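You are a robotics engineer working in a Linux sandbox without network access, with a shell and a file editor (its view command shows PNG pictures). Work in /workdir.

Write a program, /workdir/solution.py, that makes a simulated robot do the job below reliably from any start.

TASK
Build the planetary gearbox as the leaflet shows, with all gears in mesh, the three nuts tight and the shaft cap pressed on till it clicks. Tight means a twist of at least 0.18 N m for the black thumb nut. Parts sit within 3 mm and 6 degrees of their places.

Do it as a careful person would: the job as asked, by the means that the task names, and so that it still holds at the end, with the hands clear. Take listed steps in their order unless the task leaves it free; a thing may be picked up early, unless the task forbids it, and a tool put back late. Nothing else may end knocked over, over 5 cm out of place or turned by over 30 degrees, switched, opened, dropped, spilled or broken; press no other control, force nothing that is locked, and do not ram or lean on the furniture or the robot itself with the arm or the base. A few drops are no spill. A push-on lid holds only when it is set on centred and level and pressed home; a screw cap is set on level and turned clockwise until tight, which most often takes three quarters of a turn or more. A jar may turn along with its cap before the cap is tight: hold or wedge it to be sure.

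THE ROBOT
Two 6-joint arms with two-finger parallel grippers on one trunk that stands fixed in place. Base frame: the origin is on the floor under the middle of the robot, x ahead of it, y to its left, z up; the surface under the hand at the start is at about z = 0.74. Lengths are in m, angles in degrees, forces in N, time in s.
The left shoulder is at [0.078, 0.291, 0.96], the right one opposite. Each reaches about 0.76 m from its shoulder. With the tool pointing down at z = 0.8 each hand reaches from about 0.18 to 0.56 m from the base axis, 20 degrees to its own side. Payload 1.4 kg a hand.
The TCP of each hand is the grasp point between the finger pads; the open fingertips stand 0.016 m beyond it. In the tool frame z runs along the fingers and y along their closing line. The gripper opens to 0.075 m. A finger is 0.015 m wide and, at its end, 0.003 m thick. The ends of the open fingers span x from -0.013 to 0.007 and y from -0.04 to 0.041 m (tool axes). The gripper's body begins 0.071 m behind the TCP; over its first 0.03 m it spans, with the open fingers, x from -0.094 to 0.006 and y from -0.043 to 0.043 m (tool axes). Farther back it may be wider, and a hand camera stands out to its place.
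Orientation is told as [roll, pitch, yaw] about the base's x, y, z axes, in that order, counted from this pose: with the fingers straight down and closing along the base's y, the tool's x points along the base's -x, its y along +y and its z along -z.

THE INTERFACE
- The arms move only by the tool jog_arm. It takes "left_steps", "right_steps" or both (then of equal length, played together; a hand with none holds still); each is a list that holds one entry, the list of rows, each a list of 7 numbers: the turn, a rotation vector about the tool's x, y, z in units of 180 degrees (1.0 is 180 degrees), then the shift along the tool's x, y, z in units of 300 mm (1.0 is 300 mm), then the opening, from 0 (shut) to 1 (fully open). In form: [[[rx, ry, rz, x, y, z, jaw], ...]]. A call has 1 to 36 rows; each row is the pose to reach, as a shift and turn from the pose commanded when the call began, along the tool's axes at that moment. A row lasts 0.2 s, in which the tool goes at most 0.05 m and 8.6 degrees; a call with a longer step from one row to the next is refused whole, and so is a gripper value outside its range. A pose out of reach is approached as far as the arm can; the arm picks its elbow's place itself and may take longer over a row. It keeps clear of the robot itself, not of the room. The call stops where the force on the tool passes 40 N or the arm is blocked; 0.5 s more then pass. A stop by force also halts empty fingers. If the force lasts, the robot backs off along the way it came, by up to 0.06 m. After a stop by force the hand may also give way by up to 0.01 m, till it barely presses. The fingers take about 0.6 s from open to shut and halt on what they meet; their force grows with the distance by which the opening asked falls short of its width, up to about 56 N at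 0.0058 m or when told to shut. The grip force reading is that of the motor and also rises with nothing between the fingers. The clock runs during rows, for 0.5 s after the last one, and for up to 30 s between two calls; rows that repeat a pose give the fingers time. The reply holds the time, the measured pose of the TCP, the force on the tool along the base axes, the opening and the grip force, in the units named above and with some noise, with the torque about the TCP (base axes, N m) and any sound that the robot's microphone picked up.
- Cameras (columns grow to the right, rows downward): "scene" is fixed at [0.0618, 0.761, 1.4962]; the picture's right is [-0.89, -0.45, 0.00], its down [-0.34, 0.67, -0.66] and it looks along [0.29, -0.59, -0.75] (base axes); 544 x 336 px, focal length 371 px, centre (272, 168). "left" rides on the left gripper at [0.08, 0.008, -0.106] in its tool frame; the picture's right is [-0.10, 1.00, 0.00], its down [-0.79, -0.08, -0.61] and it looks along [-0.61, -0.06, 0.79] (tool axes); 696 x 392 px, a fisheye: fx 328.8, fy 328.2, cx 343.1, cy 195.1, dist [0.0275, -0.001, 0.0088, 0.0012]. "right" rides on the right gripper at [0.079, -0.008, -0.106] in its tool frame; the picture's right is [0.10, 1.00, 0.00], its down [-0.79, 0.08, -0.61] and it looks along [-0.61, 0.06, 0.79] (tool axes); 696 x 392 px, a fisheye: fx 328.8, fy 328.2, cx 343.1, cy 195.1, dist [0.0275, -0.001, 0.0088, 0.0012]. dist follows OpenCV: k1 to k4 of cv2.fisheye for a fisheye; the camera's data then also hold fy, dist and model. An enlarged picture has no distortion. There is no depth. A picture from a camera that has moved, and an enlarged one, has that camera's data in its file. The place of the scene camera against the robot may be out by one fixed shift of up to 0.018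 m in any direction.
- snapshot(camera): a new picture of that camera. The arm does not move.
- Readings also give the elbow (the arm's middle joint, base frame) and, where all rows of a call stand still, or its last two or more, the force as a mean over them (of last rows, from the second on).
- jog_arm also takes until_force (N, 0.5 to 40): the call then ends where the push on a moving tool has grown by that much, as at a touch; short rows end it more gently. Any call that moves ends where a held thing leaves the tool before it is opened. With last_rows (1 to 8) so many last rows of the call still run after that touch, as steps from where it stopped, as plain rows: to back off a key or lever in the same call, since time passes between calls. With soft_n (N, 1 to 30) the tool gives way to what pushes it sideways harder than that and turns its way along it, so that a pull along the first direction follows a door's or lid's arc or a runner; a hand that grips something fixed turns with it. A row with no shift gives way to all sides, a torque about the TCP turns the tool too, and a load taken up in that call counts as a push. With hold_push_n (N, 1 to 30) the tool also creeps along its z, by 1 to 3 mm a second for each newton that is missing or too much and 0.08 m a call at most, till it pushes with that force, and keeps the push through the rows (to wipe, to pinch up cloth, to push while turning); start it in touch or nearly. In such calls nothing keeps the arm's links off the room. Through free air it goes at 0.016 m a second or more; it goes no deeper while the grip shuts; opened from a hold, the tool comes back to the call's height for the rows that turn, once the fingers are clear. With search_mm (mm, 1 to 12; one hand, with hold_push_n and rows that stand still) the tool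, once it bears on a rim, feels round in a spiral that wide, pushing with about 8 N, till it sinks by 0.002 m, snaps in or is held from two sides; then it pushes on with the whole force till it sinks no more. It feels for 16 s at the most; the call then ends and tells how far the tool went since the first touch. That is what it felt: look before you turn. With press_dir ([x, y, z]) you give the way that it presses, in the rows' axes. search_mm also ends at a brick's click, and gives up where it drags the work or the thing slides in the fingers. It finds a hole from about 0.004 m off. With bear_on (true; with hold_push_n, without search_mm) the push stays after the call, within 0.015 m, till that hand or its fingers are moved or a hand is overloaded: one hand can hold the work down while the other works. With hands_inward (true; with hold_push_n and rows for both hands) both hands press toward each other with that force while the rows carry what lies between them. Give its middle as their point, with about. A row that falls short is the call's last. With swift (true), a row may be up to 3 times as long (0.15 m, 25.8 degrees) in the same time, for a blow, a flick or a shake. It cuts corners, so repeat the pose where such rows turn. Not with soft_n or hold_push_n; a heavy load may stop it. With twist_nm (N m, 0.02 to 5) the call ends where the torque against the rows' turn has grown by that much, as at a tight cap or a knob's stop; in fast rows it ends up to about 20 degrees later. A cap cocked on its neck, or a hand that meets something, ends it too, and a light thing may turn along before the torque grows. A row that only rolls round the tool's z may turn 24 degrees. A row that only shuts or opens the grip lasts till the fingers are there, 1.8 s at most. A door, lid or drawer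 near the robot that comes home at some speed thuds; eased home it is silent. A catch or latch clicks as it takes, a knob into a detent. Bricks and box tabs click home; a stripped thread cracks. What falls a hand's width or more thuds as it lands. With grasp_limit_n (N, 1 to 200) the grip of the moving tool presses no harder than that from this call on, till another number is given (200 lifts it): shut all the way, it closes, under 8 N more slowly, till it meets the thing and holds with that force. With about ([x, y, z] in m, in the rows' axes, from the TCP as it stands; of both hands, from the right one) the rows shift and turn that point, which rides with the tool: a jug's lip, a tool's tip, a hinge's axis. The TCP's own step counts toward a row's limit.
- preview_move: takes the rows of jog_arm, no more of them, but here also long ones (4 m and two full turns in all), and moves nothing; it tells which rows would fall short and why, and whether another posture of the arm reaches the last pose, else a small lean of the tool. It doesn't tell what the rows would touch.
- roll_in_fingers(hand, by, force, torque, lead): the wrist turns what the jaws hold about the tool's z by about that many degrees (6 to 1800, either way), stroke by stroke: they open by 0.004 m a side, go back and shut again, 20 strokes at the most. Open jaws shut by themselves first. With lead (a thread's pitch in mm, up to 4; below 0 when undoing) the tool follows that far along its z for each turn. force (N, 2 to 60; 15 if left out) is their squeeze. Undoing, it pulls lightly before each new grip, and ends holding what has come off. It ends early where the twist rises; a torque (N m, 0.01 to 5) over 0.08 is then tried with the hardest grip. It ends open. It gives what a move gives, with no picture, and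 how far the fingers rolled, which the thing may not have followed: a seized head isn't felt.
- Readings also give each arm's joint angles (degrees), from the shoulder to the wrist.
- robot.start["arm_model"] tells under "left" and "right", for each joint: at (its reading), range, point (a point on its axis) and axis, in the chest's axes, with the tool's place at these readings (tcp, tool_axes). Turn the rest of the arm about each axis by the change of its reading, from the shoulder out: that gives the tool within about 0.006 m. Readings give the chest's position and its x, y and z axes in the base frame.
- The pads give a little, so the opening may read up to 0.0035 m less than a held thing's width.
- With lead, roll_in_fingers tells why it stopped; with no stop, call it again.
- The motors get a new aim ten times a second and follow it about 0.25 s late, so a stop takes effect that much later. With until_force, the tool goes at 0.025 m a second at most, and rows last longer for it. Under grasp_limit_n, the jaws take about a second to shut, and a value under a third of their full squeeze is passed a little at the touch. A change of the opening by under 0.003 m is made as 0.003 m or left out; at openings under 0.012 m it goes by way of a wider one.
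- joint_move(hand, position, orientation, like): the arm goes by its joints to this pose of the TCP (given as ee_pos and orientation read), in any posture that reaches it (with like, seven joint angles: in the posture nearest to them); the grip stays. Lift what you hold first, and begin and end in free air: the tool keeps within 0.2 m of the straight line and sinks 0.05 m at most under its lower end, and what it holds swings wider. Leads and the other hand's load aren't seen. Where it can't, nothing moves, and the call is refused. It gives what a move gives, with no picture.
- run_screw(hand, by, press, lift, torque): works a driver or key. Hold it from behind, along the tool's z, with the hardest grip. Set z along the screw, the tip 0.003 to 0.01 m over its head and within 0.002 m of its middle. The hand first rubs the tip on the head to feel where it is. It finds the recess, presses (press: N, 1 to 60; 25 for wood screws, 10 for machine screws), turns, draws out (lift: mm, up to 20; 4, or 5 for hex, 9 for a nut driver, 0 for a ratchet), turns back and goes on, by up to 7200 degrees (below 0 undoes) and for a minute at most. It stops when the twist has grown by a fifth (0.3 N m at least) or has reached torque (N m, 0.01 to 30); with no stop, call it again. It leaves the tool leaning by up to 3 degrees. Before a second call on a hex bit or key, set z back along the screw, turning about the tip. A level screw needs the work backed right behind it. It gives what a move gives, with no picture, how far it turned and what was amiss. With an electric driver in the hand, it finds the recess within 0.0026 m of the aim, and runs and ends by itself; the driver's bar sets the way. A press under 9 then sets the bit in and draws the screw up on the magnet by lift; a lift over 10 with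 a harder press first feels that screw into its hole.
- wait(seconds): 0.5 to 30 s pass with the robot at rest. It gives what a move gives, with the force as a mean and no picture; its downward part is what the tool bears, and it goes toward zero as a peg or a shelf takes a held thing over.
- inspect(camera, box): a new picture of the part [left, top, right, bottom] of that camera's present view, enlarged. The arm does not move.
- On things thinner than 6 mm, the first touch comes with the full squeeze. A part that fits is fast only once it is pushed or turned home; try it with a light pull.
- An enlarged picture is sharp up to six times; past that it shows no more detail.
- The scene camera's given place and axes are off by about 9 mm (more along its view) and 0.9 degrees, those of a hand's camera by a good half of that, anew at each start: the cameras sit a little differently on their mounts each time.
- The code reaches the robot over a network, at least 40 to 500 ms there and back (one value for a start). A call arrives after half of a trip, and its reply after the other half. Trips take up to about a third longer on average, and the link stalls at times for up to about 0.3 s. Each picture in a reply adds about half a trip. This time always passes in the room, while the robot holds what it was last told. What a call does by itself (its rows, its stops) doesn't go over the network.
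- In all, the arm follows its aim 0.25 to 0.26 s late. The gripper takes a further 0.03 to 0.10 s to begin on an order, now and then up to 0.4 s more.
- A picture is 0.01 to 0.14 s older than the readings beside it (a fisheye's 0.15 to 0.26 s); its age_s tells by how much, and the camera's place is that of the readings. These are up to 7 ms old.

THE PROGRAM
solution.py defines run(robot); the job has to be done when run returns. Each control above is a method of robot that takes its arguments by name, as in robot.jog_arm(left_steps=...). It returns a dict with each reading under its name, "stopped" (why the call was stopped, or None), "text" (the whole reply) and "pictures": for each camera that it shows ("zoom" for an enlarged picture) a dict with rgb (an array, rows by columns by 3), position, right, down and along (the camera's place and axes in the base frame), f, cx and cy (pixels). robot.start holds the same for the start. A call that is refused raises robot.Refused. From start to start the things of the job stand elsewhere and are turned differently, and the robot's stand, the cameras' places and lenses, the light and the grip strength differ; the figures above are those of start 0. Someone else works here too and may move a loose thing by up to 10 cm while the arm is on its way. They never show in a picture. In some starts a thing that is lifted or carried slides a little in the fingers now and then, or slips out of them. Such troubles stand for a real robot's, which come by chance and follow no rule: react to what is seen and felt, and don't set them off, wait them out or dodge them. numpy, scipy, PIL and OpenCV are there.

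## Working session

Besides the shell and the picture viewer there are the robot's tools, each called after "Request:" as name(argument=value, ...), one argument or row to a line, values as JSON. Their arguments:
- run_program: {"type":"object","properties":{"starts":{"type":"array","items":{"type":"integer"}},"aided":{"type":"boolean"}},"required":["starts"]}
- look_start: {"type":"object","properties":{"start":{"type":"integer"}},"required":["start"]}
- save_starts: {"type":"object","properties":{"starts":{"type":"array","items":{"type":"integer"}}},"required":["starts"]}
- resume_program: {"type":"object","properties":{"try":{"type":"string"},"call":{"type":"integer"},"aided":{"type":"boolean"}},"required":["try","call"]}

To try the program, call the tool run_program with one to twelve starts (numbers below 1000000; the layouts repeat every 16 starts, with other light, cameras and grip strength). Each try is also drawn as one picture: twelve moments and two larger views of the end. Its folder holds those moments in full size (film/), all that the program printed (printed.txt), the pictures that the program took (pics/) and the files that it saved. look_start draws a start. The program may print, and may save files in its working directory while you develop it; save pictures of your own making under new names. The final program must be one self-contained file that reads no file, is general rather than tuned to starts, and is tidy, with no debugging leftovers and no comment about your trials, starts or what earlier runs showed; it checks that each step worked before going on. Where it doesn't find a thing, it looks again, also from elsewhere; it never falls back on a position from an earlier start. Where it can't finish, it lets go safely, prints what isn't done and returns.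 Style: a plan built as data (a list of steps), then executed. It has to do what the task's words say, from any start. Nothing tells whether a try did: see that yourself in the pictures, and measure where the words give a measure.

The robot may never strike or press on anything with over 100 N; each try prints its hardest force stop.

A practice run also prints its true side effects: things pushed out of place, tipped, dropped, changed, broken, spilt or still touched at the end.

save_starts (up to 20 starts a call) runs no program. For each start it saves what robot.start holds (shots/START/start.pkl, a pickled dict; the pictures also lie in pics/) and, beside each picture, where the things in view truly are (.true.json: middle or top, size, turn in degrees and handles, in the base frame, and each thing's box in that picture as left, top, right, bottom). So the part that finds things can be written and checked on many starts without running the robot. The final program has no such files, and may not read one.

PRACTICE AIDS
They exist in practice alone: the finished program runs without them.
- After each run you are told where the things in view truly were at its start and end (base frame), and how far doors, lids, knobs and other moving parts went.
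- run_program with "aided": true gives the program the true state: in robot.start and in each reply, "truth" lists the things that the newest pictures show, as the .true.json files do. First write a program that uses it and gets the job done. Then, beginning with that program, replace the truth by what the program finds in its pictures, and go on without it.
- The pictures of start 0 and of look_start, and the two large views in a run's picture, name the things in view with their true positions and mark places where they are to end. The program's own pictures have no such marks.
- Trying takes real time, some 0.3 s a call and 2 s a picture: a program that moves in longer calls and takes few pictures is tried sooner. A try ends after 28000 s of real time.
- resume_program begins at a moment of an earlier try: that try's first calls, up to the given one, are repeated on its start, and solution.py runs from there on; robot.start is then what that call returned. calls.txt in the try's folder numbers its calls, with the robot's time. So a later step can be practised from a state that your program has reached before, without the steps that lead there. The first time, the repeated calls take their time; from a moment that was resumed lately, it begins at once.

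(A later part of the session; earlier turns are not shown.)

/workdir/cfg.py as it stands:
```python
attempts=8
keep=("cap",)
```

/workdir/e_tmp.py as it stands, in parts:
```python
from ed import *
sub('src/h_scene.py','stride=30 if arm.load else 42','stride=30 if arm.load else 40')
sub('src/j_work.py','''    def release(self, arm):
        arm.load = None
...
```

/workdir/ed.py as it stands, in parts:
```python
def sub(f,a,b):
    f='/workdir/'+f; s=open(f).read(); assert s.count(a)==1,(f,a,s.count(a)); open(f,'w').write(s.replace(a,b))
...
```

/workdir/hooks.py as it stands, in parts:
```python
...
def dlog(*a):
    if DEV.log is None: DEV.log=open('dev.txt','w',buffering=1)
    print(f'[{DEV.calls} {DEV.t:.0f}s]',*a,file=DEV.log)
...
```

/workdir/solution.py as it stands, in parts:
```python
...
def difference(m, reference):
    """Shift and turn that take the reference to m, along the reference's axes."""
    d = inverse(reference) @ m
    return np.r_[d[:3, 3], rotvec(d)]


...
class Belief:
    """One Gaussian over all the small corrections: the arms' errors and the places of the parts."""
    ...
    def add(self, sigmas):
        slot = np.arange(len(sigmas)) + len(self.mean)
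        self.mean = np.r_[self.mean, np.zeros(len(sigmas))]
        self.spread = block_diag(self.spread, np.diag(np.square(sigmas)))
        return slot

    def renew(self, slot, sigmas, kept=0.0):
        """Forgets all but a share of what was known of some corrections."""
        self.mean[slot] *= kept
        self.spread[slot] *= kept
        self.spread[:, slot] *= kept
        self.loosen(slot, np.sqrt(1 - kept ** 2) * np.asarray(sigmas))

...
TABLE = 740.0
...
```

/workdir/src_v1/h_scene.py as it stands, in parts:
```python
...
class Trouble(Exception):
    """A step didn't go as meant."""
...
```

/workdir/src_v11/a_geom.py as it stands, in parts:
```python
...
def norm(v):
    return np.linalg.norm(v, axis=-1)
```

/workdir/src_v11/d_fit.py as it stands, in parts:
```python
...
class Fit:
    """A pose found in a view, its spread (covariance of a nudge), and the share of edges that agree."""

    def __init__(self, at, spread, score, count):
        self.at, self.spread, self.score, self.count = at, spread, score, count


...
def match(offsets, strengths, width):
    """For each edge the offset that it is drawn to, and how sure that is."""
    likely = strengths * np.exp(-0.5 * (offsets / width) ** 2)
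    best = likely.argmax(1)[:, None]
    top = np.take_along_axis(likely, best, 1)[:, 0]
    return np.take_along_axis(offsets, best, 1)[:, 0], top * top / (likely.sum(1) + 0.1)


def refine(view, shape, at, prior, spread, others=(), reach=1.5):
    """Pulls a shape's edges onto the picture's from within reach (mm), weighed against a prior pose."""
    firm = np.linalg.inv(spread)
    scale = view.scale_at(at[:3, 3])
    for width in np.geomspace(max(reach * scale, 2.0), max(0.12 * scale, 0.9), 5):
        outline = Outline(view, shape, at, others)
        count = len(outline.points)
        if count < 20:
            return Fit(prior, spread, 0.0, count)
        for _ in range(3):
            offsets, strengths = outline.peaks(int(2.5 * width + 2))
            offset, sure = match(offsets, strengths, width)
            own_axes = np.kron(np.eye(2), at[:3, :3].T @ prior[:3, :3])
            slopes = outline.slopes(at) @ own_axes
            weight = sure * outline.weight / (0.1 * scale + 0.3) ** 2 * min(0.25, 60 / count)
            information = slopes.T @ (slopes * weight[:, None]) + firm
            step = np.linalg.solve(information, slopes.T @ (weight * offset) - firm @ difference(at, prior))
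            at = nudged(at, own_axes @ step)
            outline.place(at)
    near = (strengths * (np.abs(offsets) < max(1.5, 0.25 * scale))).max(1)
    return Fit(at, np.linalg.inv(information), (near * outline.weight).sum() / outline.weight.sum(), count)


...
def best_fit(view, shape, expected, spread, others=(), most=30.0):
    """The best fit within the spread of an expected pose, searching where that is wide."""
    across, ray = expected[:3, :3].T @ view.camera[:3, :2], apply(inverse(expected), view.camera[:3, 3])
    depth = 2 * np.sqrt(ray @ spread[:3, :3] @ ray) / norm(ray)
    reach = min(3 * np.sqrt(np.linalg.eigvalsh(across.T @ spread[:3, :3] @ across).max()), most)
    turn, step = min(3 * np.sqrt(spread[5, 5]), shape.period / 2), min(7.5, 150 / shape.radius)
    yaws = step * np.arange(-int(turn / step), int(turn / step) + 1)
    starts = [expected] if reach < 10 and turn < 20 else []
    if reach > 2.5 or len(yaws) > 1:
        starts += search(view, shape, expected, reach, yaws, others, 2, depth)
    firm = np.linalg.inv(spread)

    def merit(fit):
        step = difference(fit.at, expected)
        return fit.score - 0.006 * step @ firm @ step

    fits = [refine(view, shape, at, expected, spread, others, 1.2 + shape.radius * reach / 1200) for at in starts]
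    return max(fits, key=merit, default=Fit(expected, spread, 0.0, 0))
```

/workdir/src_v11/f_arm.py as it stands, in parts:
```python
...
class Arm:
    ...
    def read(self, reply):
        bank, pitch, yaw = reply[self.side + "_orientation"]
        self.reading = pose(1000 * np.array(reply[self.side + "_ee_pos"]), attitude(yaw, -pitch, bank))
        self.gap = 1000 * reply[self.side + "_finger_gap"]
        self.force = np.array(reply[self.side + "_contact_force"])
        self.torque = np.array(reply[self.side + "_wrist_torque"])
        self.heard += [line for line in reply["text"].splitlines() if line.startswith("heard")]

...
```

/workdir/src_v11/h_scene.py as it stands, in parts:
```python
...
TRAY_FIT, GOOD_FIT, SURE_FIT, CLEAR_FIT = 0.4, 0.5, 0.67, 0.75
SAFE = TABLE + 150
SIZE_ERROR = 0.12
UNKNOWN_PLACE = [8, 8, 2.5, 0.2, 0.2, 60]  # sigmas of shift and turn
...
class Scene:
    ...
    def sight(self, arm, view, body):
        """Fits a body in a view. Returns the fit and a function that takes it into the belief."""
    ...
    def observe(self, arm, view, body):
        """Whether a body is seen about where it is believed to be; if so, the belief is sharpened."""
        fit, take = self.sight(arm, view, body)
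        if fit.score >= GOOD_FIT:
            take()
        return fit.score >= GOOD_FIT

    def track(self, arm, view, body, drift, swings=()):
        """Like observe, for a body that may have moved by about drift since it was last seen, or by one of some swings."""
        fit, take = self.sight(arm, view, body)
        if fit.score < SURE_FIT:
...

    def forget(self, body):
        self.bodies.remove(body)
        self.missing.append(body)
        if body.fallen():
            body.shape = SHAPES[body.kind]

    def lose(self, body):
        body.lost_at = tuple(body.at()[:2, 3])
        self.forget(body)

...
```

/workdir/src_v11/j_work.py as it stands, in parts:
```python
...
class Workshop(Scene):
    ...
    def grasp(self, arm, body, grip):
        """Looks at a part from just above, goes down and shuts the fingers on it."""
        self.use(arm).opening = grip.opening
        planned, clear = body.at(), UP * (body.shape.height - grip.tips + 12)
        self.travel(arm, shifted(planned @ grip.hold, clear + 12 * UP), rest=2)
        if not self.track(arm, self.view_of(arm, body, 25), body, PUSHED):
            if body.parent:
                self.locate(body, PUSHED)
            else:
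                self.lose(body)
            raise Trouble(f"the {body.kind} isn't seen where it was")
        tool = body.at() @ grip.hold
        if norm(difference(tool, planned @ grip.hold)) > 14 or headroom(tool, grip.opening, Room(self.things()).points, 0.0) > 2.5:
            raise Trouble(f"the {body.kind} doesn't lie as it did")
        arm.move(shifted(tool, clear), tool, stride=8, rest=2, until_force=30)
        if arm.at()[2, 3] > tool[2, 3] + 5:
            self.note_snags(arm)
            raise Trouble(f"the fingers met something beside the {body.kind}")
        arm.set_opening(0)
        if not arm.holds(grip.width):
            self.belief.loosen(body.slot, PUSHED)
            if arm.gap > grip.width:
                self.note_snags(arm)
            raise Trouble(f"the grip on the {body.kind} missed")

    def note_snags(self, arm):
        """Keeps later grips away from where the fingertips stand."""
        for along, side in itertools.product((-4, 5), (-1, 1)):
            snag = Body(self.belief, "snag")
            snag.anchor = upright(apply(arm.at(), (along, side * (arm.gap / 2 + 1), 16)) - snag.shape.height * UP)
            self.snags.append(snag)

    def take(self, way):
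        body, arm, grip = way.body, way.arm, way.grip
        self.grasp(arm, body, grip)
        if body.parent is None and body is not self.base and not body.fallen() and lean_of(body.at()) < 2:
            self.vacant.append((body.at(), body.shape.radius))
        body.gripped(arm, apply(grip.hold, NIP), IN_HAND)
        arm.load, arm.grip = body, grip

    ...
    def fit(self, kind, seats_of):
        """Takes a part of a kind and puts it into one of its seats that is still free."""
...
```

```bash
cd /workdir; for s in 123 125 128; do stat -c '%w %y %n' runs/045_start$s/dev.txt; done; for s in 122 126 133; do stat -c '%w %n' runs/044_start$s; stat -c '%y' runs/044_start$s/film.png; done; nproc; uptime
python - <<'E'
import glob,re,numpy as np
rows=[]
for f in sorted(glob.glob('runs/03[3-9]*/dev.txt')+glob.glob('runs/04*/dev.txt')):
    L=open(f).read().split('\n')
    for i,l in enumerate(L):
        if '] colour ' in l:
            m=re.match(r'\[(\d+) \d+s\] fit (\d+) (\w) (.*) score ([\d.]+) n \d+ d \[(.*?)\] at \[(.*?)\]',L[i+1])
            if m and float(m[5])>=0.5:
                d=np.array(m[6].split(),float); at=np.array(m[7].split(),float)
                rows.append((np.linalg.norm(d[:3]),f.split('/')[1],int(m[1]),m[2],m[3],m[4],float(m[5]),d[:3],at))
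rows.sort(key=lambda r:-r[0]); print(len(rows))
for r in rows[:32]: print('%.1f'%r[0],*r[1:])
print(np.percentile([r[0] for r in rows],[50,90,99]))
E
```

```text
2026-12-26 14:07:04.277378647 +0000 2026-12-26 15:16:26.292593691 +0000 runs/045_start123/dev.txt
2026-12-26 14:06:58.939865510 +0000 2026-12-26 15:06:28.808163807 +0000 runs/045_start125/dev.txt
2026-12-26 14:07:03.236563843 +0000 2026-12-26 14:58:15.952143019 +0000 runs/045_start128/dev.txt
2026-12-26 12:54:39.555830208 +0000 runs/044_start122
1970-01-01 00:00:00.000000000 +0000
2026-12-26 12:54:38.171830150 +0000 runs/044_start126
1970-01-01 00:00:00.000000000 +0000
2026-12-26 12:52:58.963825965 +0000 runs/044_start133
1970-01-01 00:00:00.000000000 +0000
2
 15:19:40 up 18:57,  0 users,  load average: 0.09, 0.12, 0.13
1738
67.8 045_start123 78 70 l cap 0.87 [ 51.86   5.27 -43.35] [733.82 101.1  699.15]
21.6 035_start51 15 3 r bridge 0.96 [ 0.09  0.   21.59] [ 470.91 -172.03  764.09]
21.4 042_start19 15 3 r bridge 0.95 [ 0.1   0.   21.43] [ 471.32 -174.03  763.93]
20.9 038_start99 16 3 r bridge 0.96 [ 0.08  0.   20.88] [ 470.39 -172.36  763.38]
20.8 037_start83 16 3 r bridge 0.96 [ 0.09  0.   20.84] [ 470.65 -175.79  763.34]
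20.7 041_start3 15 3 r bridge 0.97 [ 0.09  0.   20.67] [ 469.91 -174.41  763.17]
20.6 040_start3 15 3 r bridge 0.96 [ 0.08  0.   20.63] [ 469.87 -174.5   763.13]
14.2 035_start51 51 49 l ring 0.9 [1.000e-02 1.000e-02 1.423e+01] [480.41 531.12 756.73]
13.3 038_start96 51 49 l ring 0.91 [3.000e-02 1.000e-02 1.333e+01] [511.87 500.06 755.83]
13.3 036_start66 78 63 l cap 0.66 [  2.3    0.92 -13.05] [628.55 263.   729.45]
13.1 033_start25 11 3 r bridge 0.95 [-1.000e-02  1.000e-02 -1.308e+01] [ 474.29 -325.23  729.42]
12.9 042_start19 53 48 l ring 0.88 [ 0.03  0.02 12.94] [479.39 530.43 755.44]
12.6 037_start83 52 48 l ring 0.89 [ 0.03  0.02 12.61] [480.3  528.78 755.11]
12.5 033_start36 11 3 r bridge 0.92 [ 0.06 -0.   12.54] [ 492.13 -238.32  755.04]
12.0 037_start95 15 3 r bridge 0.89 [ 0.04  0.   11.97] [ 512.61 -139.14  754.47]
11.8 040_start3 50 51 l ring 0.9 [ 0.02  0.02 11.82] [482.42 526.32 754.32]
11.8 041_start3 51 52 l ring 0.89 [ 0.02  0.02 11.81] [482.32 526.43 754.31]
11.8 038_start99 52 49 l ring 0.89 [2.00e-02 1.00e-02 1.18e+01] [480.22 528.16 754.3 ]
11.7 042_start16 62 55 l ring 0.89 [2.000e-02 1.000e-02 1.168e+01] [509.29 501.06 754.18]
11.2 037_start84 15 3 r bridge 0.93 [ 0.04 -0.   11.23] [ 490.52 -240.34  753.73]
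10.8 036_start66 46 33 l ring 0.87 [2.000e-02 1.000e-02 1.078e+01] [430.75 499.11 753.28]
10.7 038_start102 15 3 r bridge 0.93 [ 3.000e-02 -1.000e-02 -1.067e+01] [ 538.71 -231.19  731.83]
10.7 035_start54 15 3 r bridge 0.93 [ -0.04   0.   -10.65] [ 538.43 -229.61  731.85]
10.5 035_start63 15 3 r bridge 0.9 [ 0.04  0.   10.51] [ 510.93 -141.11  753.01]
10.4 036_start79 15 3 r bridge 0.91 [ 0.04  0.   10.41] [ 510.49 -142.49  752.91]
10.2 035_start50 44 30 l ring 0.87 [2.000e-02 1.000e-02 1.022e+01] [430.01 499.69 752.72]
10.1 040_start6 15 3 r bridge 0.92 [  0.    -0.   -10.14] [ 538.68 -231.42  732.36]
10.1 037_start85 15 3 r bridge 0.98 [ -0.03   0.   -10.12] [ 530.11 -197.15  732.38]
10.1 042_start18 46 37 l ring 0.85 [2.000e-02 1.000e-02 1.009e+01] [429.18 498.73 752.59]
9.6 033_start34 37 31 l ring 0.88 [0.01 0.01 9.64] [428.61 498.36 752.14]
9.5 036_start70 15 3 r bridge 0.94 [ 0.   -0.   -9.52] [ 539.51 -231.71  732.98]
9.5 033_start28 11 3 r bridge 0.91 [-0.02  0.   -9.48] [ 415.04 -251.63  733.02]
[ 0.75        3.96300884 11.75562127]
```

```bash
cd /workdir; awk -F'[][ ]' '$2>=783' runs/045_start123/dev.txt | grep -v "crept\|lag\|jog_arm" | grep "cap\|STEP\|WAY\|TROUBLE\|colour" | cut -c1-170 | awk '!/fit/ || /score 0\.[5-9]/' | head -90
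```

```text
[802 1808s] fit 443 l cap score 0.50 n 223 d [  7.57  -6.18 -16.01  -2.58  -4.88  -0.08] at [644.48 -59.88 727.25] yaw 7.0 (0.1s)
[802 1808s] fit 444 l cap score 0.60 n 159 d [  8.73 -34.59  -6.26  -0.11  -0.21 103.56] at [629.72 -51.27 736.24] yaw 161.2 (0.3s)
[810 1826s] fit 449 l cap score 0.54 n 62 d [ -6.29 -24.64 -11.62 -15.34   0.78  -0.33] at [316.39 -41.38 731.64] yaw 102.1 (0.2s)
[867 1936s] fit 470 l cap score 0.55 n 340 d [  1.53   2.55 -20.27   8.32  -8.37   0.5 ] at [667.33 172.72 722.99] yaw 86.2 (0.1s)
[867 1936s] colour white 45 0.12 0.52
[888 1974s] fit 472 r cap score 0.52 n 339 d [  2.86  11.59  -8.18  -0.05  -0.2  -13.9 ] at [726.58 -47.98 734.32] yaw 66.5 (0.2s)
[888 1974s] fit 473 r cap score 0.52 n 340 d [-0.39  0.46 -8.33  0.87 -2.87 -0.06] at [726.   -48.15 734.93] yaw 66.4 (0.1s)
[888 1974s] fit 474 r cap score 0.57 n 192 d [ 23.49  -3.98 -15.4   -0.34   0.31 110.4 ] at [729.71 -32.37 727.1 ] yaw -139.6 (0.3s)
[892 1980s] fit 480 r cap score 0.51 n 327 d [ 18.49 -15.92 -11.28   0.86  -0.66  53.33] at [ 186.67 -182.49  731.22] yaw -179.7 (0.3s)
[938 2072s] fit 513 r cap score 0.55 n 321 d [-10.74  -3.8  -12.08   0.29  -0.06  77.97] at [ 189.52 -282.18  730.42] yaw -179.9 (0.3s)
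[965 2124s] fit 529 l cap score 0.51 n 341 d [-11.31  18.13  -4.47  -0.12  -0.12   9.11] at [765.28 102.05 738.03] yaw 93.8 (0.1s)
[971 2138s] TROUBLE Trouble("a cap isn't to be found")
[971 2138s] STEP 24 the cap on the shaft 7
[991 2175s] fit 536 l cap score 0.67 n 169 d [  7.65 -27.44 -11.69  -0.07   0.03  -7.12] at [629.54 -53.59 730.81] yaw 74.7 (0.1s)
[991 2175s] fit 537 l cap score 0.77 n 112 d [ -1.39 -14.43 -14.59  -1.29  -0.12   0.19] at [643.1  -58.74 728.67] yaw 74.9 (0.1s)
[991 2175s] fit 538 l cap score 0.83 n 117 d [ 20.1  -27.68  -8.98  -0.04  -0.    39.97] at [631.48 -53.54 733.52] yaw 96.5 (0.3s)
[1036 2262s] fit 552 l cap score 0.51 n 218 d [ -6.7   -7.19 -16.17  -3.28   2.46   0.19] at [644.19 -60.28 727.09] yaw 100.7 (0.1s)
[1036 2262s] fit 553 l cap score 0.63 n 151 d [  6.89 -35.11  -6.05   0.09   0.01 103.51] at [629.19 -51.55 736.45] yaw 161.2 (0.3s)
[1044 2280s] fit 558 l cap score 0.57 n 62 d [  7.64 -19.43 -12.18 -11.12  -9.88   0.23] at [317.91 -42.72 731.08] yaw 58.6 (0.1s)
[1056 2305s] fit 564 l cap score 0.54 n 341 d [  1.95   0.62 -19.54   9.52  -8.05   0.7 ] at [666.18 172.32 723.72] yaw 84.0 (0.1s)
[1077 2342s] fit 571 r cap score 0.80 n 338 d [ 16.    18.63  -1.43   0.24  -0.05 -98.7 ] at [ 600.44 -165.1   741.07] yaw 3.7 (0.4s)
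[1077 2342s] colour white 47 0.14 1.10
[1077 2342s] fit 572 r cap score 0.80 n 338 d [-0.02 -0.04 -1.41  0.01  0.17 -0.02] at [ 600.42 -165.14  741.09] yaw 3.7 (0.2s)
[1077 2342s] WAY UP 90 80 right 44 [ 443.93 -282.25  742.22] 112.662363860517
[1079 2350s] fit 573 r cap score 0.60 n 346 d [ 3.39  3.76 -7.   -0.    0.08 -0.18] at [ 600.23 -164.19  739.65] yaw 3.5 (0.2s)
[1079 2350s] fit 574 r cap score 0.62 n 345 d [ 3.15  3.74 -6.85 -0.    0.04 -0.47] at [ 599.99 -164.23  739.8 ] yaw 3.3 (0.2s)
[1090 2378s] fit 575 r cap score 0.77 n 356 d [ 2.43  2.5   2.    0.01 -0.11 -4.55] at [ 445.42 -285.71  744.5 ] yaw 108.1 (0.1s)
[1090 2378s] colour white 44 0.14 1.40
[1090 2378s] fit 576 r cap score 0.77 n 356 d [ 0.    0.01  2.01  0.01 -0.11 -0.02] at [ 445.42 -285.71  744.51] yaw 108.1 (0.1s)
[1090 2378s] WAY ('right', 10, 34) cost 0.0 None
[1092 2384s] fit 577 r cap score 0.82 n 341 d [-1.77 -0.52 -2.57  0.05 -0.13  0.12] at [ 444.77 -287.27  744.25] yaw 108.2 (0.2s)
[1097 2396s] fit 579 r cap score 0.91 n 204 d [-0.17 -1.3  -1.58 -0.63 -0.25 -0.04] at [326.12  50.34 863.47] yaw 89.1 (0.1s)
[1099 2399s] fit 581 r cap score 0.88 n 204 d [ 0.06 -1.75 -1.93 -0.4  -0.02 -0.01] at [327.14  51.47 852.52] yaw 88.7 (0.1s)
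[1103 2406s] fit 583 r cap score 0.76 n 341 d [0.29 0.37 0.43 0.03 0.1  0.22] at [324.91  52.02 842.74] yaw 88.9 (0.1s)
[1103 2406s] sits cap [0.21 0.13 0.06 0.   0.01 0.  ]
[1103 2406s] STEP 25 pressing the cap home 
[1106 2418s] fit 584 l cap score 0.83 n 341 d [ 1.19 -1.12 -0.29  0.11 -0.04  0.08] at [326.34  52.94 842.11] yaw 89.0 (0.1s)
[1111 2427s]   cap [325.4   52.27 842.53] yaw 88.9 [0.28 0.28 0.24 0.15 0.15 0.3 ]
[1111 2427s] sizes {'base': -0.0, 'spacer': -0.01, 'red carrier': 0.04, 'yellow carrier': -0.01, 'ring': -0.01, 'planet': 0.02, 'sun': -0.07, 'bridge': 0.05, 'nut': -0.12
```

```bash
cd /workdir; cat src/g_spots.py
```

```text
# ------------------------------------------------------------------ spotting things in wide pictures

TABLE = 740.0
HUES = {"red": (-25, 12), "orange": (9, 31), "yellow": (33, 66), "blue": (180, 225)}
CELL = 1.5
GROUND = np.stack(np.meshgrid(np.arange(170, 860, CELL), np.arange(-620, 760, CELL), [TABLE + 10], indexing="ij"), -1)[:, :, 0]


def disc(radius):
    return cv2.getStructuringElement(cv2.MORPH_ELLIPSE, (2 * int(radius) + 1,) * 2)


def outlines(mask):
    return cv2.findContours(mask, cv2.RETR_EXTERNAL, cv2.CHAIN_APPROX_SIMPLE)[0]


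def backdrop(channel):
    """A channel of an overview without the small things in it."""
    small = cv2.resize(channel, None, fx=CELL / 4, fy=CELL / 4, interpolation=cv2.INTER_AREA)
    return cv2.resize(cv2.medianBlur(small.astype(np.uint8), 15), channel.shape[::-1])


def colour_masks(rgb, valid):
    """Which pixels of an overview have each of the kit's colours. Black is told twice: darker than all, or than the shade."""
    rgb = np.asarray(rgb, np.float32)
    hue, saturation, value = cv2.split(cv2.cvtColor(rgb, cv2.COLOR_RGB2HSV))
    palest, level = rgb.min(2), np.percentile(value[valid], 80)
    black = (value < 0.38 * level) & (saturation < 0.6)
    return [*((name, (wrap(hue - (low + high) / 2) ** 2 < (high - low) ** 2 / 4) & (value > 0.2 * level)
               & (saturation > (0.45 if name == "blue" else 0.68))) for name, (low, high) in HUES.items()),
            ("white", (palest > 1.2 * backdrop(palest) + 3) & (saturation < 0.42) & (value > 0.6 * level)),
            ("black", black), ("black", black & (value < 0.6 * backdrop(value)))]


def has_its_colour(view, shape, at):
    """Whether a view shows the colour of a shape just inside its edges."""
    outline = Outline(view, shape, at)
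    columns, rows = np.clip(view.project(apply(at, outline.points - outline.away)), 0, np.array(view.rgb.shape[1::-1]) - 1).astype(int).T
    hue, saturation, value = cv2.cvtColor(np.median(view.rgb[rows, columns], axis=0)[None, None], cv2.COLOR_RGB2HSV).ravel()
    value /= np.percentile(view.rgb.max(2), 80)
    dlog("colour", shape.colour, "%.0f %.2f %.2f" % (hue, saturation, value))
    if shape.colour in HUES:
        low, high = HUES[shape.colour]
        return saturation > 0.35 and abs(wrap(hue - (low + high) / 2)) < (high - low) / 2 + 8
    return value < 0.6 if shape.colour == "black" else value > 0.6 and saturation < 0.47


class Overview:
    """A fisheye picture laid out on the table, as if seen from straight above."""

    def __init__(self, arm):
        wide = arm.overview()
        pixels = arm.pixels(GROUND).astype(np.float32)
        self.camera = arm.camera()
        self.rgb = cv2.remap(wide, pixels, None, cv2.INTER_LINEAR, borderMode=cv2.BORDER_REPLICATE)
        coarse, eye = GROUND[::4, ::4], self.camera[:3, 3]
        hidden = np.any([block.hides(apply(inverse(at), coarse.reshape(-1, 3)), apply(inverse(at), eye))
                         for block, at in hand_blocks(arm.at(), arm.gap)], 0).reshape(coarse.shape[:2])
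        hidden = cv2.resize(cv2.dilate(hidden.astype(np.uint8), disc(2)), GROUND.shape[1::-1]) > 0
        self.valid = (~hidden & (norm(GROUND - eye) < 620) & (pixels > 2).all(2) & (pixels < np.array(wide.shape[1::-1]) - 3).all(2)
                      & (norm(pixels - (arm.lens["cx"], arm.lens["cy"])) < 0.5 * wide.shape[1]))

    def plan(self):
        """The same as a view from very far above."""
        height, (row, column) = 1e4, np.array(GROUND.shape[:2]) // 2
        return View(self.rgb, height / CELL, column, row, pose(GROUND[row, column] + height * UP, [[0, 1, 0], [1, 0, 0], [0, 0, -1]]))

    def hull(self, body):
        """The outline of the cells in which a body shows."""
        eye = self.camera[:3, 3]
        rays = apply(body.at(), body.shape.skin) - eye
        cells = (eye + rays * (GROUND[0, 0, 2] - eye[2]) / rays[:, 2:] - GROUND[0, 0]) / CELL
        return cv2.convexHull(np.ascontiguousarray(cells[:, 1::-1], np.int32))

    def spots(self, known=()):
        """Patches in the kit's colours on plain ground, less known bodies: colour, width (mm), place in the camera's frame."""
        masks = colour_masks(self.rgb, self.valid)
        coloured = cv2.dilate(np.any([mask for colour, mask in masks if colour in HUES], 0).astype(np.uint8), disc(1)) > 0
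        found = []
        for colour, mask in masks:
            mask = (mask & self.valid).astype(np.uint8)
            for hull in [self.hull(body) for body in known if body.shape.colour == colour]:
                cv2.polylines(cv2.fillConvexPoly(mask, hull, 0), [hull], True, 0, 7)
            mask = cv2.morphologyEx(mask, cv2.MORPH_CLOSE, disc(4 if colour == "black" else 2))
            cv2.drawContours(mask, outlines(mask), -1, 1, cv2.FILLED)
            for outline in outlines(cv2.morphologyEx(mask, cv2.MORPH_OPEN, disc(5 if colour == "black" else 1))):
                (column, row), radius = cv2.minEnclosingCircle(outline)
                fill = cv2.contourArea(cv2.convexHull(outline)) / (np.pi * radius ** 2)
                if not 9 < 2 * radius * CELL < 220 or fill < (0.3 if colour in HUES or radius * CELL > 18 else 0.45):
                    continue
                rim = np.clip(polar(radius + 4, np.arange(0, 360, 6)) + (row, column), 0, np.array(mask.shape) - 1)
                rim = tuple(rim.astype(int).T)
                if self.valid[rim].mean() > 0.5 and (radius * CELL > 55 or coloured[rim][self.valid[rim]].mean() < 0.3):
                    found.append((colour, 2 * radius * CELL, apply(inverse(self.camera), GROUND[int(row), int(column)])))
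        return found
```

```bash
cd /workdir; python - <<'E'
from ed import sub
sub('src/d_fit.py','''    """A pose found in a view, its spread (covariance of a nudge), and the share of edges that agree."""

    def __init__(self, at, spread, score, count):
        self.at, self.spread, self.score, self.count = at, spread, score, count
''','''    """A pose found in a view, its spread (covariance of a nudge), the share and count of edges that agree,
    and how many sigmas it lies from what was expected."""

    def __init__(self, at, spread, score, count, surprise=0.0):
        self.at, self.spread, self.score, self.count, self.surprise = at, spread, score, count, surprise
''')
sub('src/d_fit.py','''    return Fit(at, np.linalg.inv(information), (near * outline.weight).sum() / outline.weight.sum(), count)
''','''    score, step = (near * outline.weight).sum() / outline.weight.sum(), difference(at, prior)
    return Fit(at, np.linalg.inv(information), score, count, np.sqrt(step @ firm @ step))
''')
sub('src/d_fit.py','''    firm = np.linalg.inv(spread)

    def merit(fit):
        step = difference(fit.at, expected)
        return fit.score - 0.006 * step @ firm @ step

    fits =''','''    fits =''')
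sub('src/d_fit.py','''    return max(fits, key=merit, default=''','''    return max(fits, key=lambda fit: fit.score - 0.006 * fit.surprise ** 2, default=''')
sub('src/h_scene.py','''SAFE = TABLE + 150
''','''IMPLAUSIBLE = 6.5  # sigmas: a look-alike, such as a drawing on the leaflet, fits only at a wrong distance
SAFE = TABLE + 150
''')
sub('src/h_scene.py','''        fit, take = self.sight(arm, view, body)
        if fit.score >= GOOD_FIT:
            take()
        return fit.score >= GOOD_FIT

    def track''','''        fit, take = self.sight(arm, view, body)
        dlog("OBSERVE", body.kind, "%.2f %.1f" % (fit.score, fit.surprise))
        seen = fit.score >= GOOD_FIT and fit.surprise < IMPLAUSIBLE
        if seen:
            take()
        return seen

    def track''')
sub('src/h_scene.py','''    def forget(self, body):
        self.bodies.remove(body)
        self.missing.append(body)
''','''    def forget(self, body):
        """Counts a body as missing, and drops what it alone has taught about the size of its kind."""
        self.bodies.remove(body)
        self.missing.append(body)
        if all(other.kind != body.kind for other in self.bodies):
            self.belief.renew([self.sizes[body.kind]], [SIZE_ERROR])
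''')
sub('src/j_work.py','''                self.note_snags(arm)
            raise Trouble(f"the grip on the {body.kind} missed")''','''                self.note_snags(arm)
            elif body.parent is None:
                self.lose(body)
            raise Trouble(f"the grip on the {body.kind} missed")''')
E
diff -r src src_v11; grep -n "Fit(" src/*.py; grep -n "\.observe(\|\.forget(\|\.lose(" src/*.py
printf 'attempts=8\nstop=1\n' > cfg.py; python build.py hooks.py m_dev.py
python - <<'E'
import numpy as np, importlib.util
s=importlib.util.spec_from_file_location('s','/workdir/solution.py'); m=importlib.util.module_from_spec(s); s.loader.exec_module(m)
b=m.Belief(); a=b.add([1,2]); k=b.add([0.12])[0]; b.mean[:]=[1,1,.5]; b.spread[0,2]=b.spread[2,0]=0.05; b.spread[2,2]=0.003
b.renew([k],[0.12]); print(b.mean,b.spread)
E
```

```text
diff -r src/d_fit.py src_v11/d_fit.py
103,104c103
<     """A pose found in a view, its spread (covariance of a nudge), the share and count of edges that agree,
<     and how many sigmas it lies from what was expected."""
---
>     """A pose found in a view, its spread (covariance of a nudge), and the share of edges that agree."""
106,107c105,106
<     def __init__(self, at, spread, score, count, surprise=0.0):
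<         self.at, self.spread, self.score, self.count, self.surprise = at, spread, score, count, surprise
---
>     def __init__(self, at, spread, score, count):
>         self.at, self.spread, self.score, self.count = at, spread, score, count
142,143c141
<     score, step = (near * outline.weight).sum() / outline.weight.sum(), difference(at, prior)
<     return Fit(at, np.linalg.inv(information), score, count, np.sqrt(step @ firm @ step))
---
>     return Fit(at, np.linalg.inv(information), (near * outline.weight).sum() / outline.weight.sum(), count)
183a182,187
>     firm = np.linalg.inv(spread)
> 
>     def merit(fit):
>         step = difference(fit.at, expected)
>         return fit.score - 0.006 * step @ firm @ step
> 
185c189
<     return max(fits, key=lambda fit: fit.score - 0.006 * fit.surprise ** 2, default=Fit(expected, spread, 0.0, 0))
---
>     return max(fits, key=merit, default=Fit(expected, spread, 0.0, 0))
diff -r src/h_scene.py src_v11/h_scene.py
4d3
< IMPLAUSIBLE = 6.5  # sigmas: a look-alike, such as a drawing on the leaflet, fits only at a wrong distance
84,86c83
<         dlog("OBSERVE", body.kind, "%.2f %.1f" % (fit.score, fit.surprise))
<         seen = fit.score >= GOOD_FIT and fit.surprise < IMPLAUSIBLE
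<         if seen:
---
>         if fit.score >= GOOD_FIT:
88c85
<         return seen
---
>         return fit.score >= GOOD_FIT
108d104
<         """Counts a body as missing, and drops what it alone has taught about the size of its kind."""
111,112d106
<         if all(other.kind != body.kind for other in self.bodies):
<             self.belief.renew([self.sizes[body.kind]], [SIZE_ERROR])
diff -r src/j_work.py src_v11/j_work.py
55,56d54
<             elif body.parent is None:
<                 self.lose(body)
src/d_fit.py:130:            return Fit(prior, spread, 0.0, count)
src/d_fit.py:143:    return Fit(at, np.linalg.inv(information), score, count, np.sqrt(step @ firm @ step))
src/d_fit.py:185:    return max(fits, key=lambda fit: fit.score - 0.006 * fit.surprise ** 2, default=Fit(expected, spread, 0.0, 0))
src/h_scene.py:118:        self.forget(body)
src/h_scene.py:137:            self.lose(body)
src/h_scene.py:186:                            self.observe(arm, view, other)
src/h_scene.py:204:                self.forget(body)
src/h_scene.py:251:                if self.observe(arm, view, body):
src/h_scene.py:253:                self.forget(body)
src/j_work.py:41:                self.lose(body)
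src/j_work.py:56:                self.lose(body)
src/j_work.py:124:        self.lose(body)
src/j_work.py:135:            self.lose(fallen[0])
src/j_work.py:336:            self.lose(body)
[1. 1. 0.] [[1.   0.   0.  ]
 [0.   4.   0.  ]
 [0.   0.   0.01]]
```

Request:
run_program(
  starts=[123,66,51,19,25],
)

```text
start 123: the program ran to its end; ended at 175 s after 94 calls; force stops 0; side effects: none; picture: runs/046_start123/film.png
truly, at the start (base frame, m): gearbox base middle [0.416, 0.053, 0.795], turned -95.0 degrees; red planet carrier middle [0.304, 0.283, 0.758], turned -80.0 degrees; yellow planet carrier middle [0.474, 0.291, 0.767], turned -105.0 degrees; ring gear middle [0.322, 0.443, 0.758], turned -118.0 degrees; planet gear middle [0.287, -0.11, 0.753], turned -90.0 degrees; planet gear middle [0.287, -0.178, 0.753], turned -73.0 degrees; planet gear middle [0.287, -0.246, 0.753], turned -56.0 degrees; ring gear middle [0.471, 0.456, 0.758], turned -90.0 degrees; planet gear middle [0.355, -0.114, 0.753], turned -81.0 degrees; planet gear middle [0.355, -0.182, 0.753], turned -64.0 degrees; planet gear middle [0.355, -0.25, 0.753], turned -47.0 degrees; sun gear middle [0.29, -0.32, 0.767], turned -90.0 degrees; gearbox bridge middle [0.462, -0.285, 0.748], turned -82.0 degrees; crank handle middle [0.495, -0.127, 0.76], turned 161.0 degrees; white spacer middle [0.366, 0.352, 0.749], turned -90.0 degrees; white spacer middle [0.388, 0.304, 0.749], turned -90.0 degrees
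truly, at the end (base frame, m): gearbox base middle [0.416, 0.053, 0.795], turned -95.0 degrees; red planet carrier middle [0.304, 0.283, 0.758], turned -80.0 degrees; yellow planet carrier middle [0.474, 0.291, 0.767], turned -105.0 degrees; ring gear middle [0.322, 0.443, 0.758], turned -118.0 degrees; planet gear middle [0.287, -0.11, 0.753], turned -90.0 degrees; planet gear middle [0.287, -0.178, 0.753], turned -73.0 degrees; planet gear middle [0.287, -0.246, 0.753], turned -56.0 degrees; ring gear middle [0.471, 0.456, 0.758], turned -90.0 degrees; planet gear middle [0.355, -0.114, 0.753], turned -81.0 degrees; planet gear middle [0.355, -0.182, 0.753], turned -64.0 degrees; planet gear middle [0.355, -0.25, 0.753], turned -47.0 degrees; sun gear middle [0.29, -0.32, 0.767], turned -90.0 degrees; gearbox bridge middle [0.462, -0.285, 0.748], turned -82.0 degrees; crank handle middle [0.495, -0.127, 0.76], turned 161.0 degrees; white spacer middle [0.366, 0.352, 0.749], turned -90.0 degrees; white spacer middle [0.388, 0.304, 0.749], turned -90.0 degrees
steps done 1 of 26 cpu 41

start 66: the program ran to its end; ended at 224 s after 127 calls; force stops 0; side effects: none; picture: runs/046_start66/film.png
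truly, at the start (base frame, m): gearbox base middle [0.342, 0.106, 0.795], turned 15.0 degrees; red planet carrier middle [0.258, 0.319, 0.758], turned -80.0 degrees; yellow planet carrier middle [0.428, 0.326, 0.767], turned -105.0 degrees; ring gear middle [0.276, 0.479, 0.758], turned -118.0 degrees; planet gear middle [0.237, -0.06, 0.753], turned -90.0 degrees; planet gear middle [0.237, -0.128, 0.753], turned -73.0 degrees; planet gear middle [0.237, -0.196, 0.753], turned -56.0 degrees; ring gear middle [0.426, 0.491, 0.758], turned -90.0 degrees; planet gear middle [0.305, -0.064, 0.753], turned -81.0 degrees; planet gear middle [0.305, -0.132, 0.753], turned -64.0 degrees; planet gear middle [0.305, -0.2, 0.753], turned -47.0 degrees; sun gear middle [0.24, -0.27, 0.767], turned -90.0 degrees; gearbox bridge middle [0.412, -0.235, 0.748], turned -82.0 degrees; crank handle middle [0.44, -0.076, 0.76], turned -70.0 degrees; white spacer middle [0.321, 0.388, 0.749], turned -90.0 degrees; white spacer middle [0.342, 0.34, 0.749], turned -90.0 degrees
truly, at the end (base frame, m): gearbox base middle [0.342, 0.106, 0.795], turned 15.0 degrees; red planet carrier middle [0.258, 0.319, 0.758], turned -80.0 degrees; yellow planet carrier middle [0.428, 0.326, 0.767], turned -105.0 degrees; ring gear middle [0.276, 0.479, 0.758], turned -118.0 degrees; planet gear middle [0.237, -0.06, 0.753], turned -90.0 degrees; planet gear middle [0.237, -0.128, 0.753], turned -73.0 degrees; planet gear middle [0.237, -0.196, 0.753], turned -56.0 degrees; ring gear middle [0.426, 0.491, 0.758], turned -90.0 degrees; planet gear middle [0.305, -0.064, 0.753], turned -81.0 degrees; planet gear middle [0.305, -0.132, 0.753], turned -64.0 degrees; planet gear middle [0.305, -0.2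, 0.753], turned -47.0 degrees; sun gear middle [0.24, -0.27, 0.767], turned -90.0 degrees; gearbox bridge middle [0.412, -0.235, 0.748], turned -82.0 degrees; crank handle middle [0.44, -0.076, 0.76], turned -70.0 degrees; white spacer middle [0.321, 0.388, 0.749], turned -90.0 degrees; white spacer middle [0.342, 0.34, 0.749], turned -90.0 degrees
steps done 1 of 26 cpu 51

start 51: the program ran to its end; ended at 158 s after 85 calls; force stops 0; side effects: none; picture: runs/046_start51/film.png
truly, at the start (base frame, m): gearbox base middle [0.381, 0.172, 0.795], turned -8.0 degrees; red planet carrier middle [0.299, 0.358, 0.758], turned -81.0 degrees; yellow planet carrier middle [0.469, 0.365, 0.767], turned -106.0 degrees; ring gear middle [0.318, 0.517, 0.758], turned -119.0 degrees; planet gear middle [0.287, -0.01, 0.753], turned -90.0 degrees; planet gear middle [0.287, -0.078, 0.753], turned -73.0 degrees; planet gear middle [0.287, -0.146, 0.753], turned -56.0 degrees; ring gear middle [0.467, 0.53, 0.758], turned -91.0 degrees; planet gear middle [0.355, -0.014, 0.753], turned -81.0 degrees; planet gear middle [0.355, -0.082, 0.753], turned -64.0 degrees; planet gear middle [0.355, -0.15, 0.753], turned -47.0 degrees; sun gear middle [0.29, -0.22, 0.767], turned -90.0 degrees; gearbox bridge middle [0.462, -0.185, 0.748], turned -82.0 degrees; crank handle middle [0.489, -0.03, 0.76], turned -68.0 degrees; white spacer middle [0.362, 0.427, 0.749], turned -91.0 degrees; white spacer middle [0.384, 0.379, 0.749], turned -91.0 degrees
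truly, at the end (base frame, m): gearbox base middle [0.381, 0.172, 0.795], turned -8.0 degrees; red planet carrier middle [0.299, 0.358, 0.758], turned -81.0 degrees; yellow planet carrier middle [0.469, 0.365, 0.767], turned -106.0 degrees; ring gear middle [0.318, 0.517, 0.758], turned -119.0 degrees; planet gear middle [0.287, -0.01, 0.753], turned -90.0 degrees; planet gear middle [0.287, -0.078, 0.753], turned -73.0 degrees; planet gear middle [0.287, -0.146, 0.753], turned -56.0 degrees; ring gear middle [0.467, 0.53, 0.758], turned -91.0 degrees; planet gear middle [0.355, -0.014, 0.753], turned -81.0 degrees; planet gear middle [0.355, -0.082, 0.753], turned -64.0 degrees; planet gear middle [0.355, -0.15, 0.753], turned -47.0 degrees; sun gear middle [0.29, -0.22, 0.767], turned -90.0 degrees; gearbox bridge middle [0.462, -0.185, 0.748], turned -82.0 degrees; crank handle middle [0.489, -0.03, 0.76], turned -68.0 degrees; white spacer middle [0.362, 0.427, 0.749], turned -91.0 degrees; white spacer middle [0.384, 0.379, 0.749], turned -91.0 degrees
steps done 1 of 26 cpu 39

start 19: the program ran to its end; ended at 156 s after 86 calls; force stops 0; side effects: none; picture: runs/046_start19/film.png
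truly, at the start (base frame, m): gearbox base middle [0.381, 0.171, 0.795], turned -8.0 degrees; red planet carrier middle [0.299, 0.358, 0.758], turned -81.0 degrees; yellow planet carrier middle [0.469, 0.364, 0.767], turned -106.0 degrees; ring gear middle [0.318, 0.517, 0.758], turned -119.0 degrees; planet gear middle [0.287, -0.01, 0.753], turned -90.0 degrees; planet gear middle [0.287, -0.078, 0.753], turned -73.0 degrees; planet gear middle [0.287, -0.146, 0.753], turned -56.0 degrees; ring gear middle [0.467, 0.53, 0.758], turned -91.0 degrees; planet gear middle [0.355, -0.014, 0.753], turned -81.0 degrees; planet gear middle [0.355, -0.082, 0.753], turned -64.0 degrees; planet gear middle [0.355, -0.15, 0.753], turned -47.0 degrees; sun gear middle [0.29, -0.22, 0.767], turned -90.0 degrees; gearbox bridge middle [0.462, -0.185, 0.748], turned -82.0 degrees; crank handle middle [0.489, -0.03, 0.76], turned -68.0 degrees; white spacer middle [0.362, 0.427, 0.749], turned -91.0 degrees; white spacer middle [0.384, 0.378, 0.749], turned -91.0 degrees
truly, at the end (base frame, m): gearbox base middle [0.381, 0.171, 0.795], turned -8.0 degrees; red planet carrier middle [0.299, 0.358, 0.758], turned -81.0 degrees; yellow planet carrier middle [0.469, 0.364, 0.767], turned -106.0 degrees; ring gear middle [0.318, 0.517, 0.758], turned -119.0 degrees; planet gear middle [0.287, -0.01, 0.753], turned -90.0 degrees; planet gear middle [0.287, -0.078, 0.753], turned -73.0 degrees; planet gear middle [0.287, -0.146, 0.753], turned -56.0 degrees; ring gear middle [0.467, 0.53, 0.758], turned -91.0 degrees; planet gear middle [0.355, -0.014, 0.753], turned -81.0 degrees; planet gear middle [0.355, -0.082, 0.753], turned -64.0 degrees; planet gear middle [0.355, -0.15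, 0.753], turned -47.0 degrees; sun gear middle [0.29, -0.22, 0.767], turned -90.0 degrees; gearbox bridge middle [0.462, -0.185, 0.748], turned -82.0 degrees; crank handle middle [0.489, -0.03, 0.76], turned -68.0 degrees; white spacer middle [0.362, 0.427, 0.749], turned -91.0 degrees; white spacer middle [0.384, 0.378, 0.749], turned -91.0 degrees
steps done 1 of 26 cpu 40

start 25: the program ran to its end; ended at 210 s after 96 calls; force stops 0; side effects: none; picture: runs/046_start25/film.png
truly, at the start (base frame, m): gearbox base middle [0.469, 0.001, 0.795], turned -103.0 degrees; red planet carrier middle [0.294, 0.225, 0.758], turned -87.0 degrees; yellow planet carrier middle [0.464, 0.214, 0.767], turned -112.0 degrees; ring gear middle [0.33, 0.381, 0.758], turned -125.0 degrees; planet gear middle [0.287, -0.16, 0.753], turned -90.0 degrees; planet gear middle [0.287, -0.228, 0.753], turned -73.0 degrees; planet gear middle [0.287, -0.296, 0.753], turned -56.0 degrees; ring gear middle [0.48, 0.378, 0.758], turned -97.0 degrees; planet gear middle [0.355, -0.164, 0.753], turned -81.0 degrees; planet gear middle [0.355, -0.232, 0.753], turned -64.0 degrees; planet gear middle [0.355, -0.3, 0.753], turned -47.0 degrees; sun gear middle [0.29, -0.37, 0.767], turned -90.0 degrees; gearbox bridge middle [0.462, -0.335, 0.748], turned -82.0 degrees; crank handle middle [0.502, -0.179, 0.76], turned -94.0 degrees; white spacer middle [0.364, 0.287, 0.749], turned -97.0 degrees; white spacer middle [0.381, 0.236, 0.749], turned -97.0 degrees
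truly, at the end (base frame, m): gearbox base middle [0.469, 0.001, 0.795], turned -103.0 degrees; red planet carrier middle [0.294, 0.225, 0.758], turned -87.0 degrees; yellow planet carrier middle [0.464, 0.214, 0.767], turned -112.0 degrees; ring gear middle [0.33, 0.381, 0.758], turned -125.0 degrees; planet gear middle [0.287, -0.16, 0.753], turned -90.0 degrees; planet gear middle [0.287, -0.228, 0.753], turned -73.0 degrees; planet gear middle [0.287, -0.296, 0.753], turned -56.0 degrees; ring gear middle [0.48, 0.378, 0.758], turned -97.0 degrees; planet gear middle [0.355, -0.164, 0.753], turned -81.0 degrees; planet gear middle [0.355, -0.232, 0.753], turned -64.0 degrees; planet gear middle [0.355, -0.3, 0.753], turned -47.0 degrees; sun gear middle [0.29, -0.37, 0.767], turned -90.0 degrees; gearbox bridge middle [0.462, -0.335, 0.748], turned -82.0 degrees; crank handle middle [0.502, -0.179, 0.76], turned -94.0 degrees; white spacer middle [0.364, 0.287, 0.749], turned -97.0 degrees; white spacer middle [0.381, 0.236, 0.749], turned -97.0 degrees
steps done 1 of 26 cpu 42
```

```bash
cd /workdir; for r in runs/046*; do echo $r; grep OBSERVE $r/dev.txt | awk '$(NF-1)>=0.5' | awk '{print $NF, $0}' | sort -rn | head -4 | cut -d' ' -f2-; grep "sizes\|missing" $r/dev.txt | head -2 | cut -c1-260; grep "\]   cap" $r/dev.txt | head -1; done
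```

```text
runs/046_start123
[28 42s] OBSERVE bridge 0.87 2.2
[59 103s] OBSERVE ring 0.90 2.1
[57 99s] OBSERVE ring 0.90 1.9
[55 95s] OBSERVE ring 0.91 1.9
[93 169s] sizes {'base': 0.03, 'spacer': 0.0, 'red carrier': -0.01, 'yellow carrier': -0.01, 'ring': 0.05, 'planet': 0.05, 'sun': -0.04, 'bridge': 0.03, 'nut': -0.14, 'crank': 0.05, 'cap': 0.05, 'tray': 0.0, 'snag': 0.0}
[93 169s] missing []
[93 169s]   cap [ 621.68 -263.68  741.8 ] yaw -0.7 [4.3  4.14 2.18 0.19 0.19 3.61]
runs/046_start19
[37 56s] OBSERVE planet 0.78 6.5
[37 56s] OBSERVE planet 0.83 3.8
[33 48s] OBSERVE cap 0.61 3.7
[15 18s] OBSERVE bridge 0.96 3.6
[85 149s] sizes {'base': 0.04, 'spacer': -0.0, 'red carrier': -0.0, 'yellow carrier': 0.07, 'ring': -0.12, 'planet': 0.12, 'sun': 0.0, 'bridge': -0.2, 'nut': -0.09, 'crank': -0.01, 'cap': -0.0, 'tray': 0.0, 'snag': 0.0}
[85 149s] missing []
[85 149s]   cap [ 564.28 -192.27  738.05] yaw -15.2 [3.78 3.8  1.37 0.19 0.19 3.13]
runs/046_start25
[28 53s] OBSERVE bridge 0.86 3.7
[28 53s] OBSERVE planet 0.77 2.0
[32 63s] OBSERVE crank 0.84 1.8
[62 130s] OBSERVE ring 0.86 1.6
[95 201s] sizes {'base': 0.03, 'spacer': -0.0, 'red carrier': -0.01, 'yellow carrier': 0.03, 'ring': -0.02, 'planet': 0.05, 'sun': -0.04, 'bridge': 0.02, 'nut': -0.13, 'crank': 0.06, 'cap': 0.03, 'tray': 0.0, 'snag': 0.0}
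[95 201s] missing []
[95 201s]   cap [ 613.14 -308.22  741.35] yaw 5.4 [3.97 4.01 1.48 0.19 0.19 2.67]
runs/046_start51
[34 47s] OBSERVE nut 0.85 9.3
[36 51s] OBSERVE nut 0.95 8.3
[39 56s] OBSERVE planet 0.82 6.5
[34 47s] OBSERVE cap 0.65 5.2
[84 152s] sizes {'base': 0.04, 'spacer': -0.0, 'red carrier': 0.03, 'yellow carrier': 0.08, 'ring': -0.11, 'planet': 0.14, 'sun': 0.02, 'bridge': -0.2, 'nut': -0.1, 'crank': -0.02, 'cap': 0.08, 'tray': 0.0, 'snag': 0.0}
[84 152s] missing []
[84 152s]   cap [ 563.99 -189.6   739.05] yaw 0.6 [3.75 3.78 1.07 0.19 0.19 3.07]
runs/046_start66
[63 102s] OBSERVE ring 0.86 3.1
[65 106s] OBSERVE ring 0.80 2.5
[34 52s] OBSERVE planet 0.83 2.1
[36 56s] OBSERVE crank 0.86 2.0
[126 217s] sizes {'base': 0.02, 'spacer': 0.0, 'red carrier': -0.03, 'yellow carrier': 0.12, 'ring': -0.08, 'planet': 0.02, 'sun': -0.02, 'bridge': 0.01, 'nut': -0.17, 'crank': -0.0, 'cap': 0.04, 'tray': 0.0, 'snag': 0.0}
[126 217s] missing []
[126 217s]   cap [502.54 -55.47 742.69] yaw 7.0 [3.65 3.85 1.9  0.19 0.19 2.46]
```

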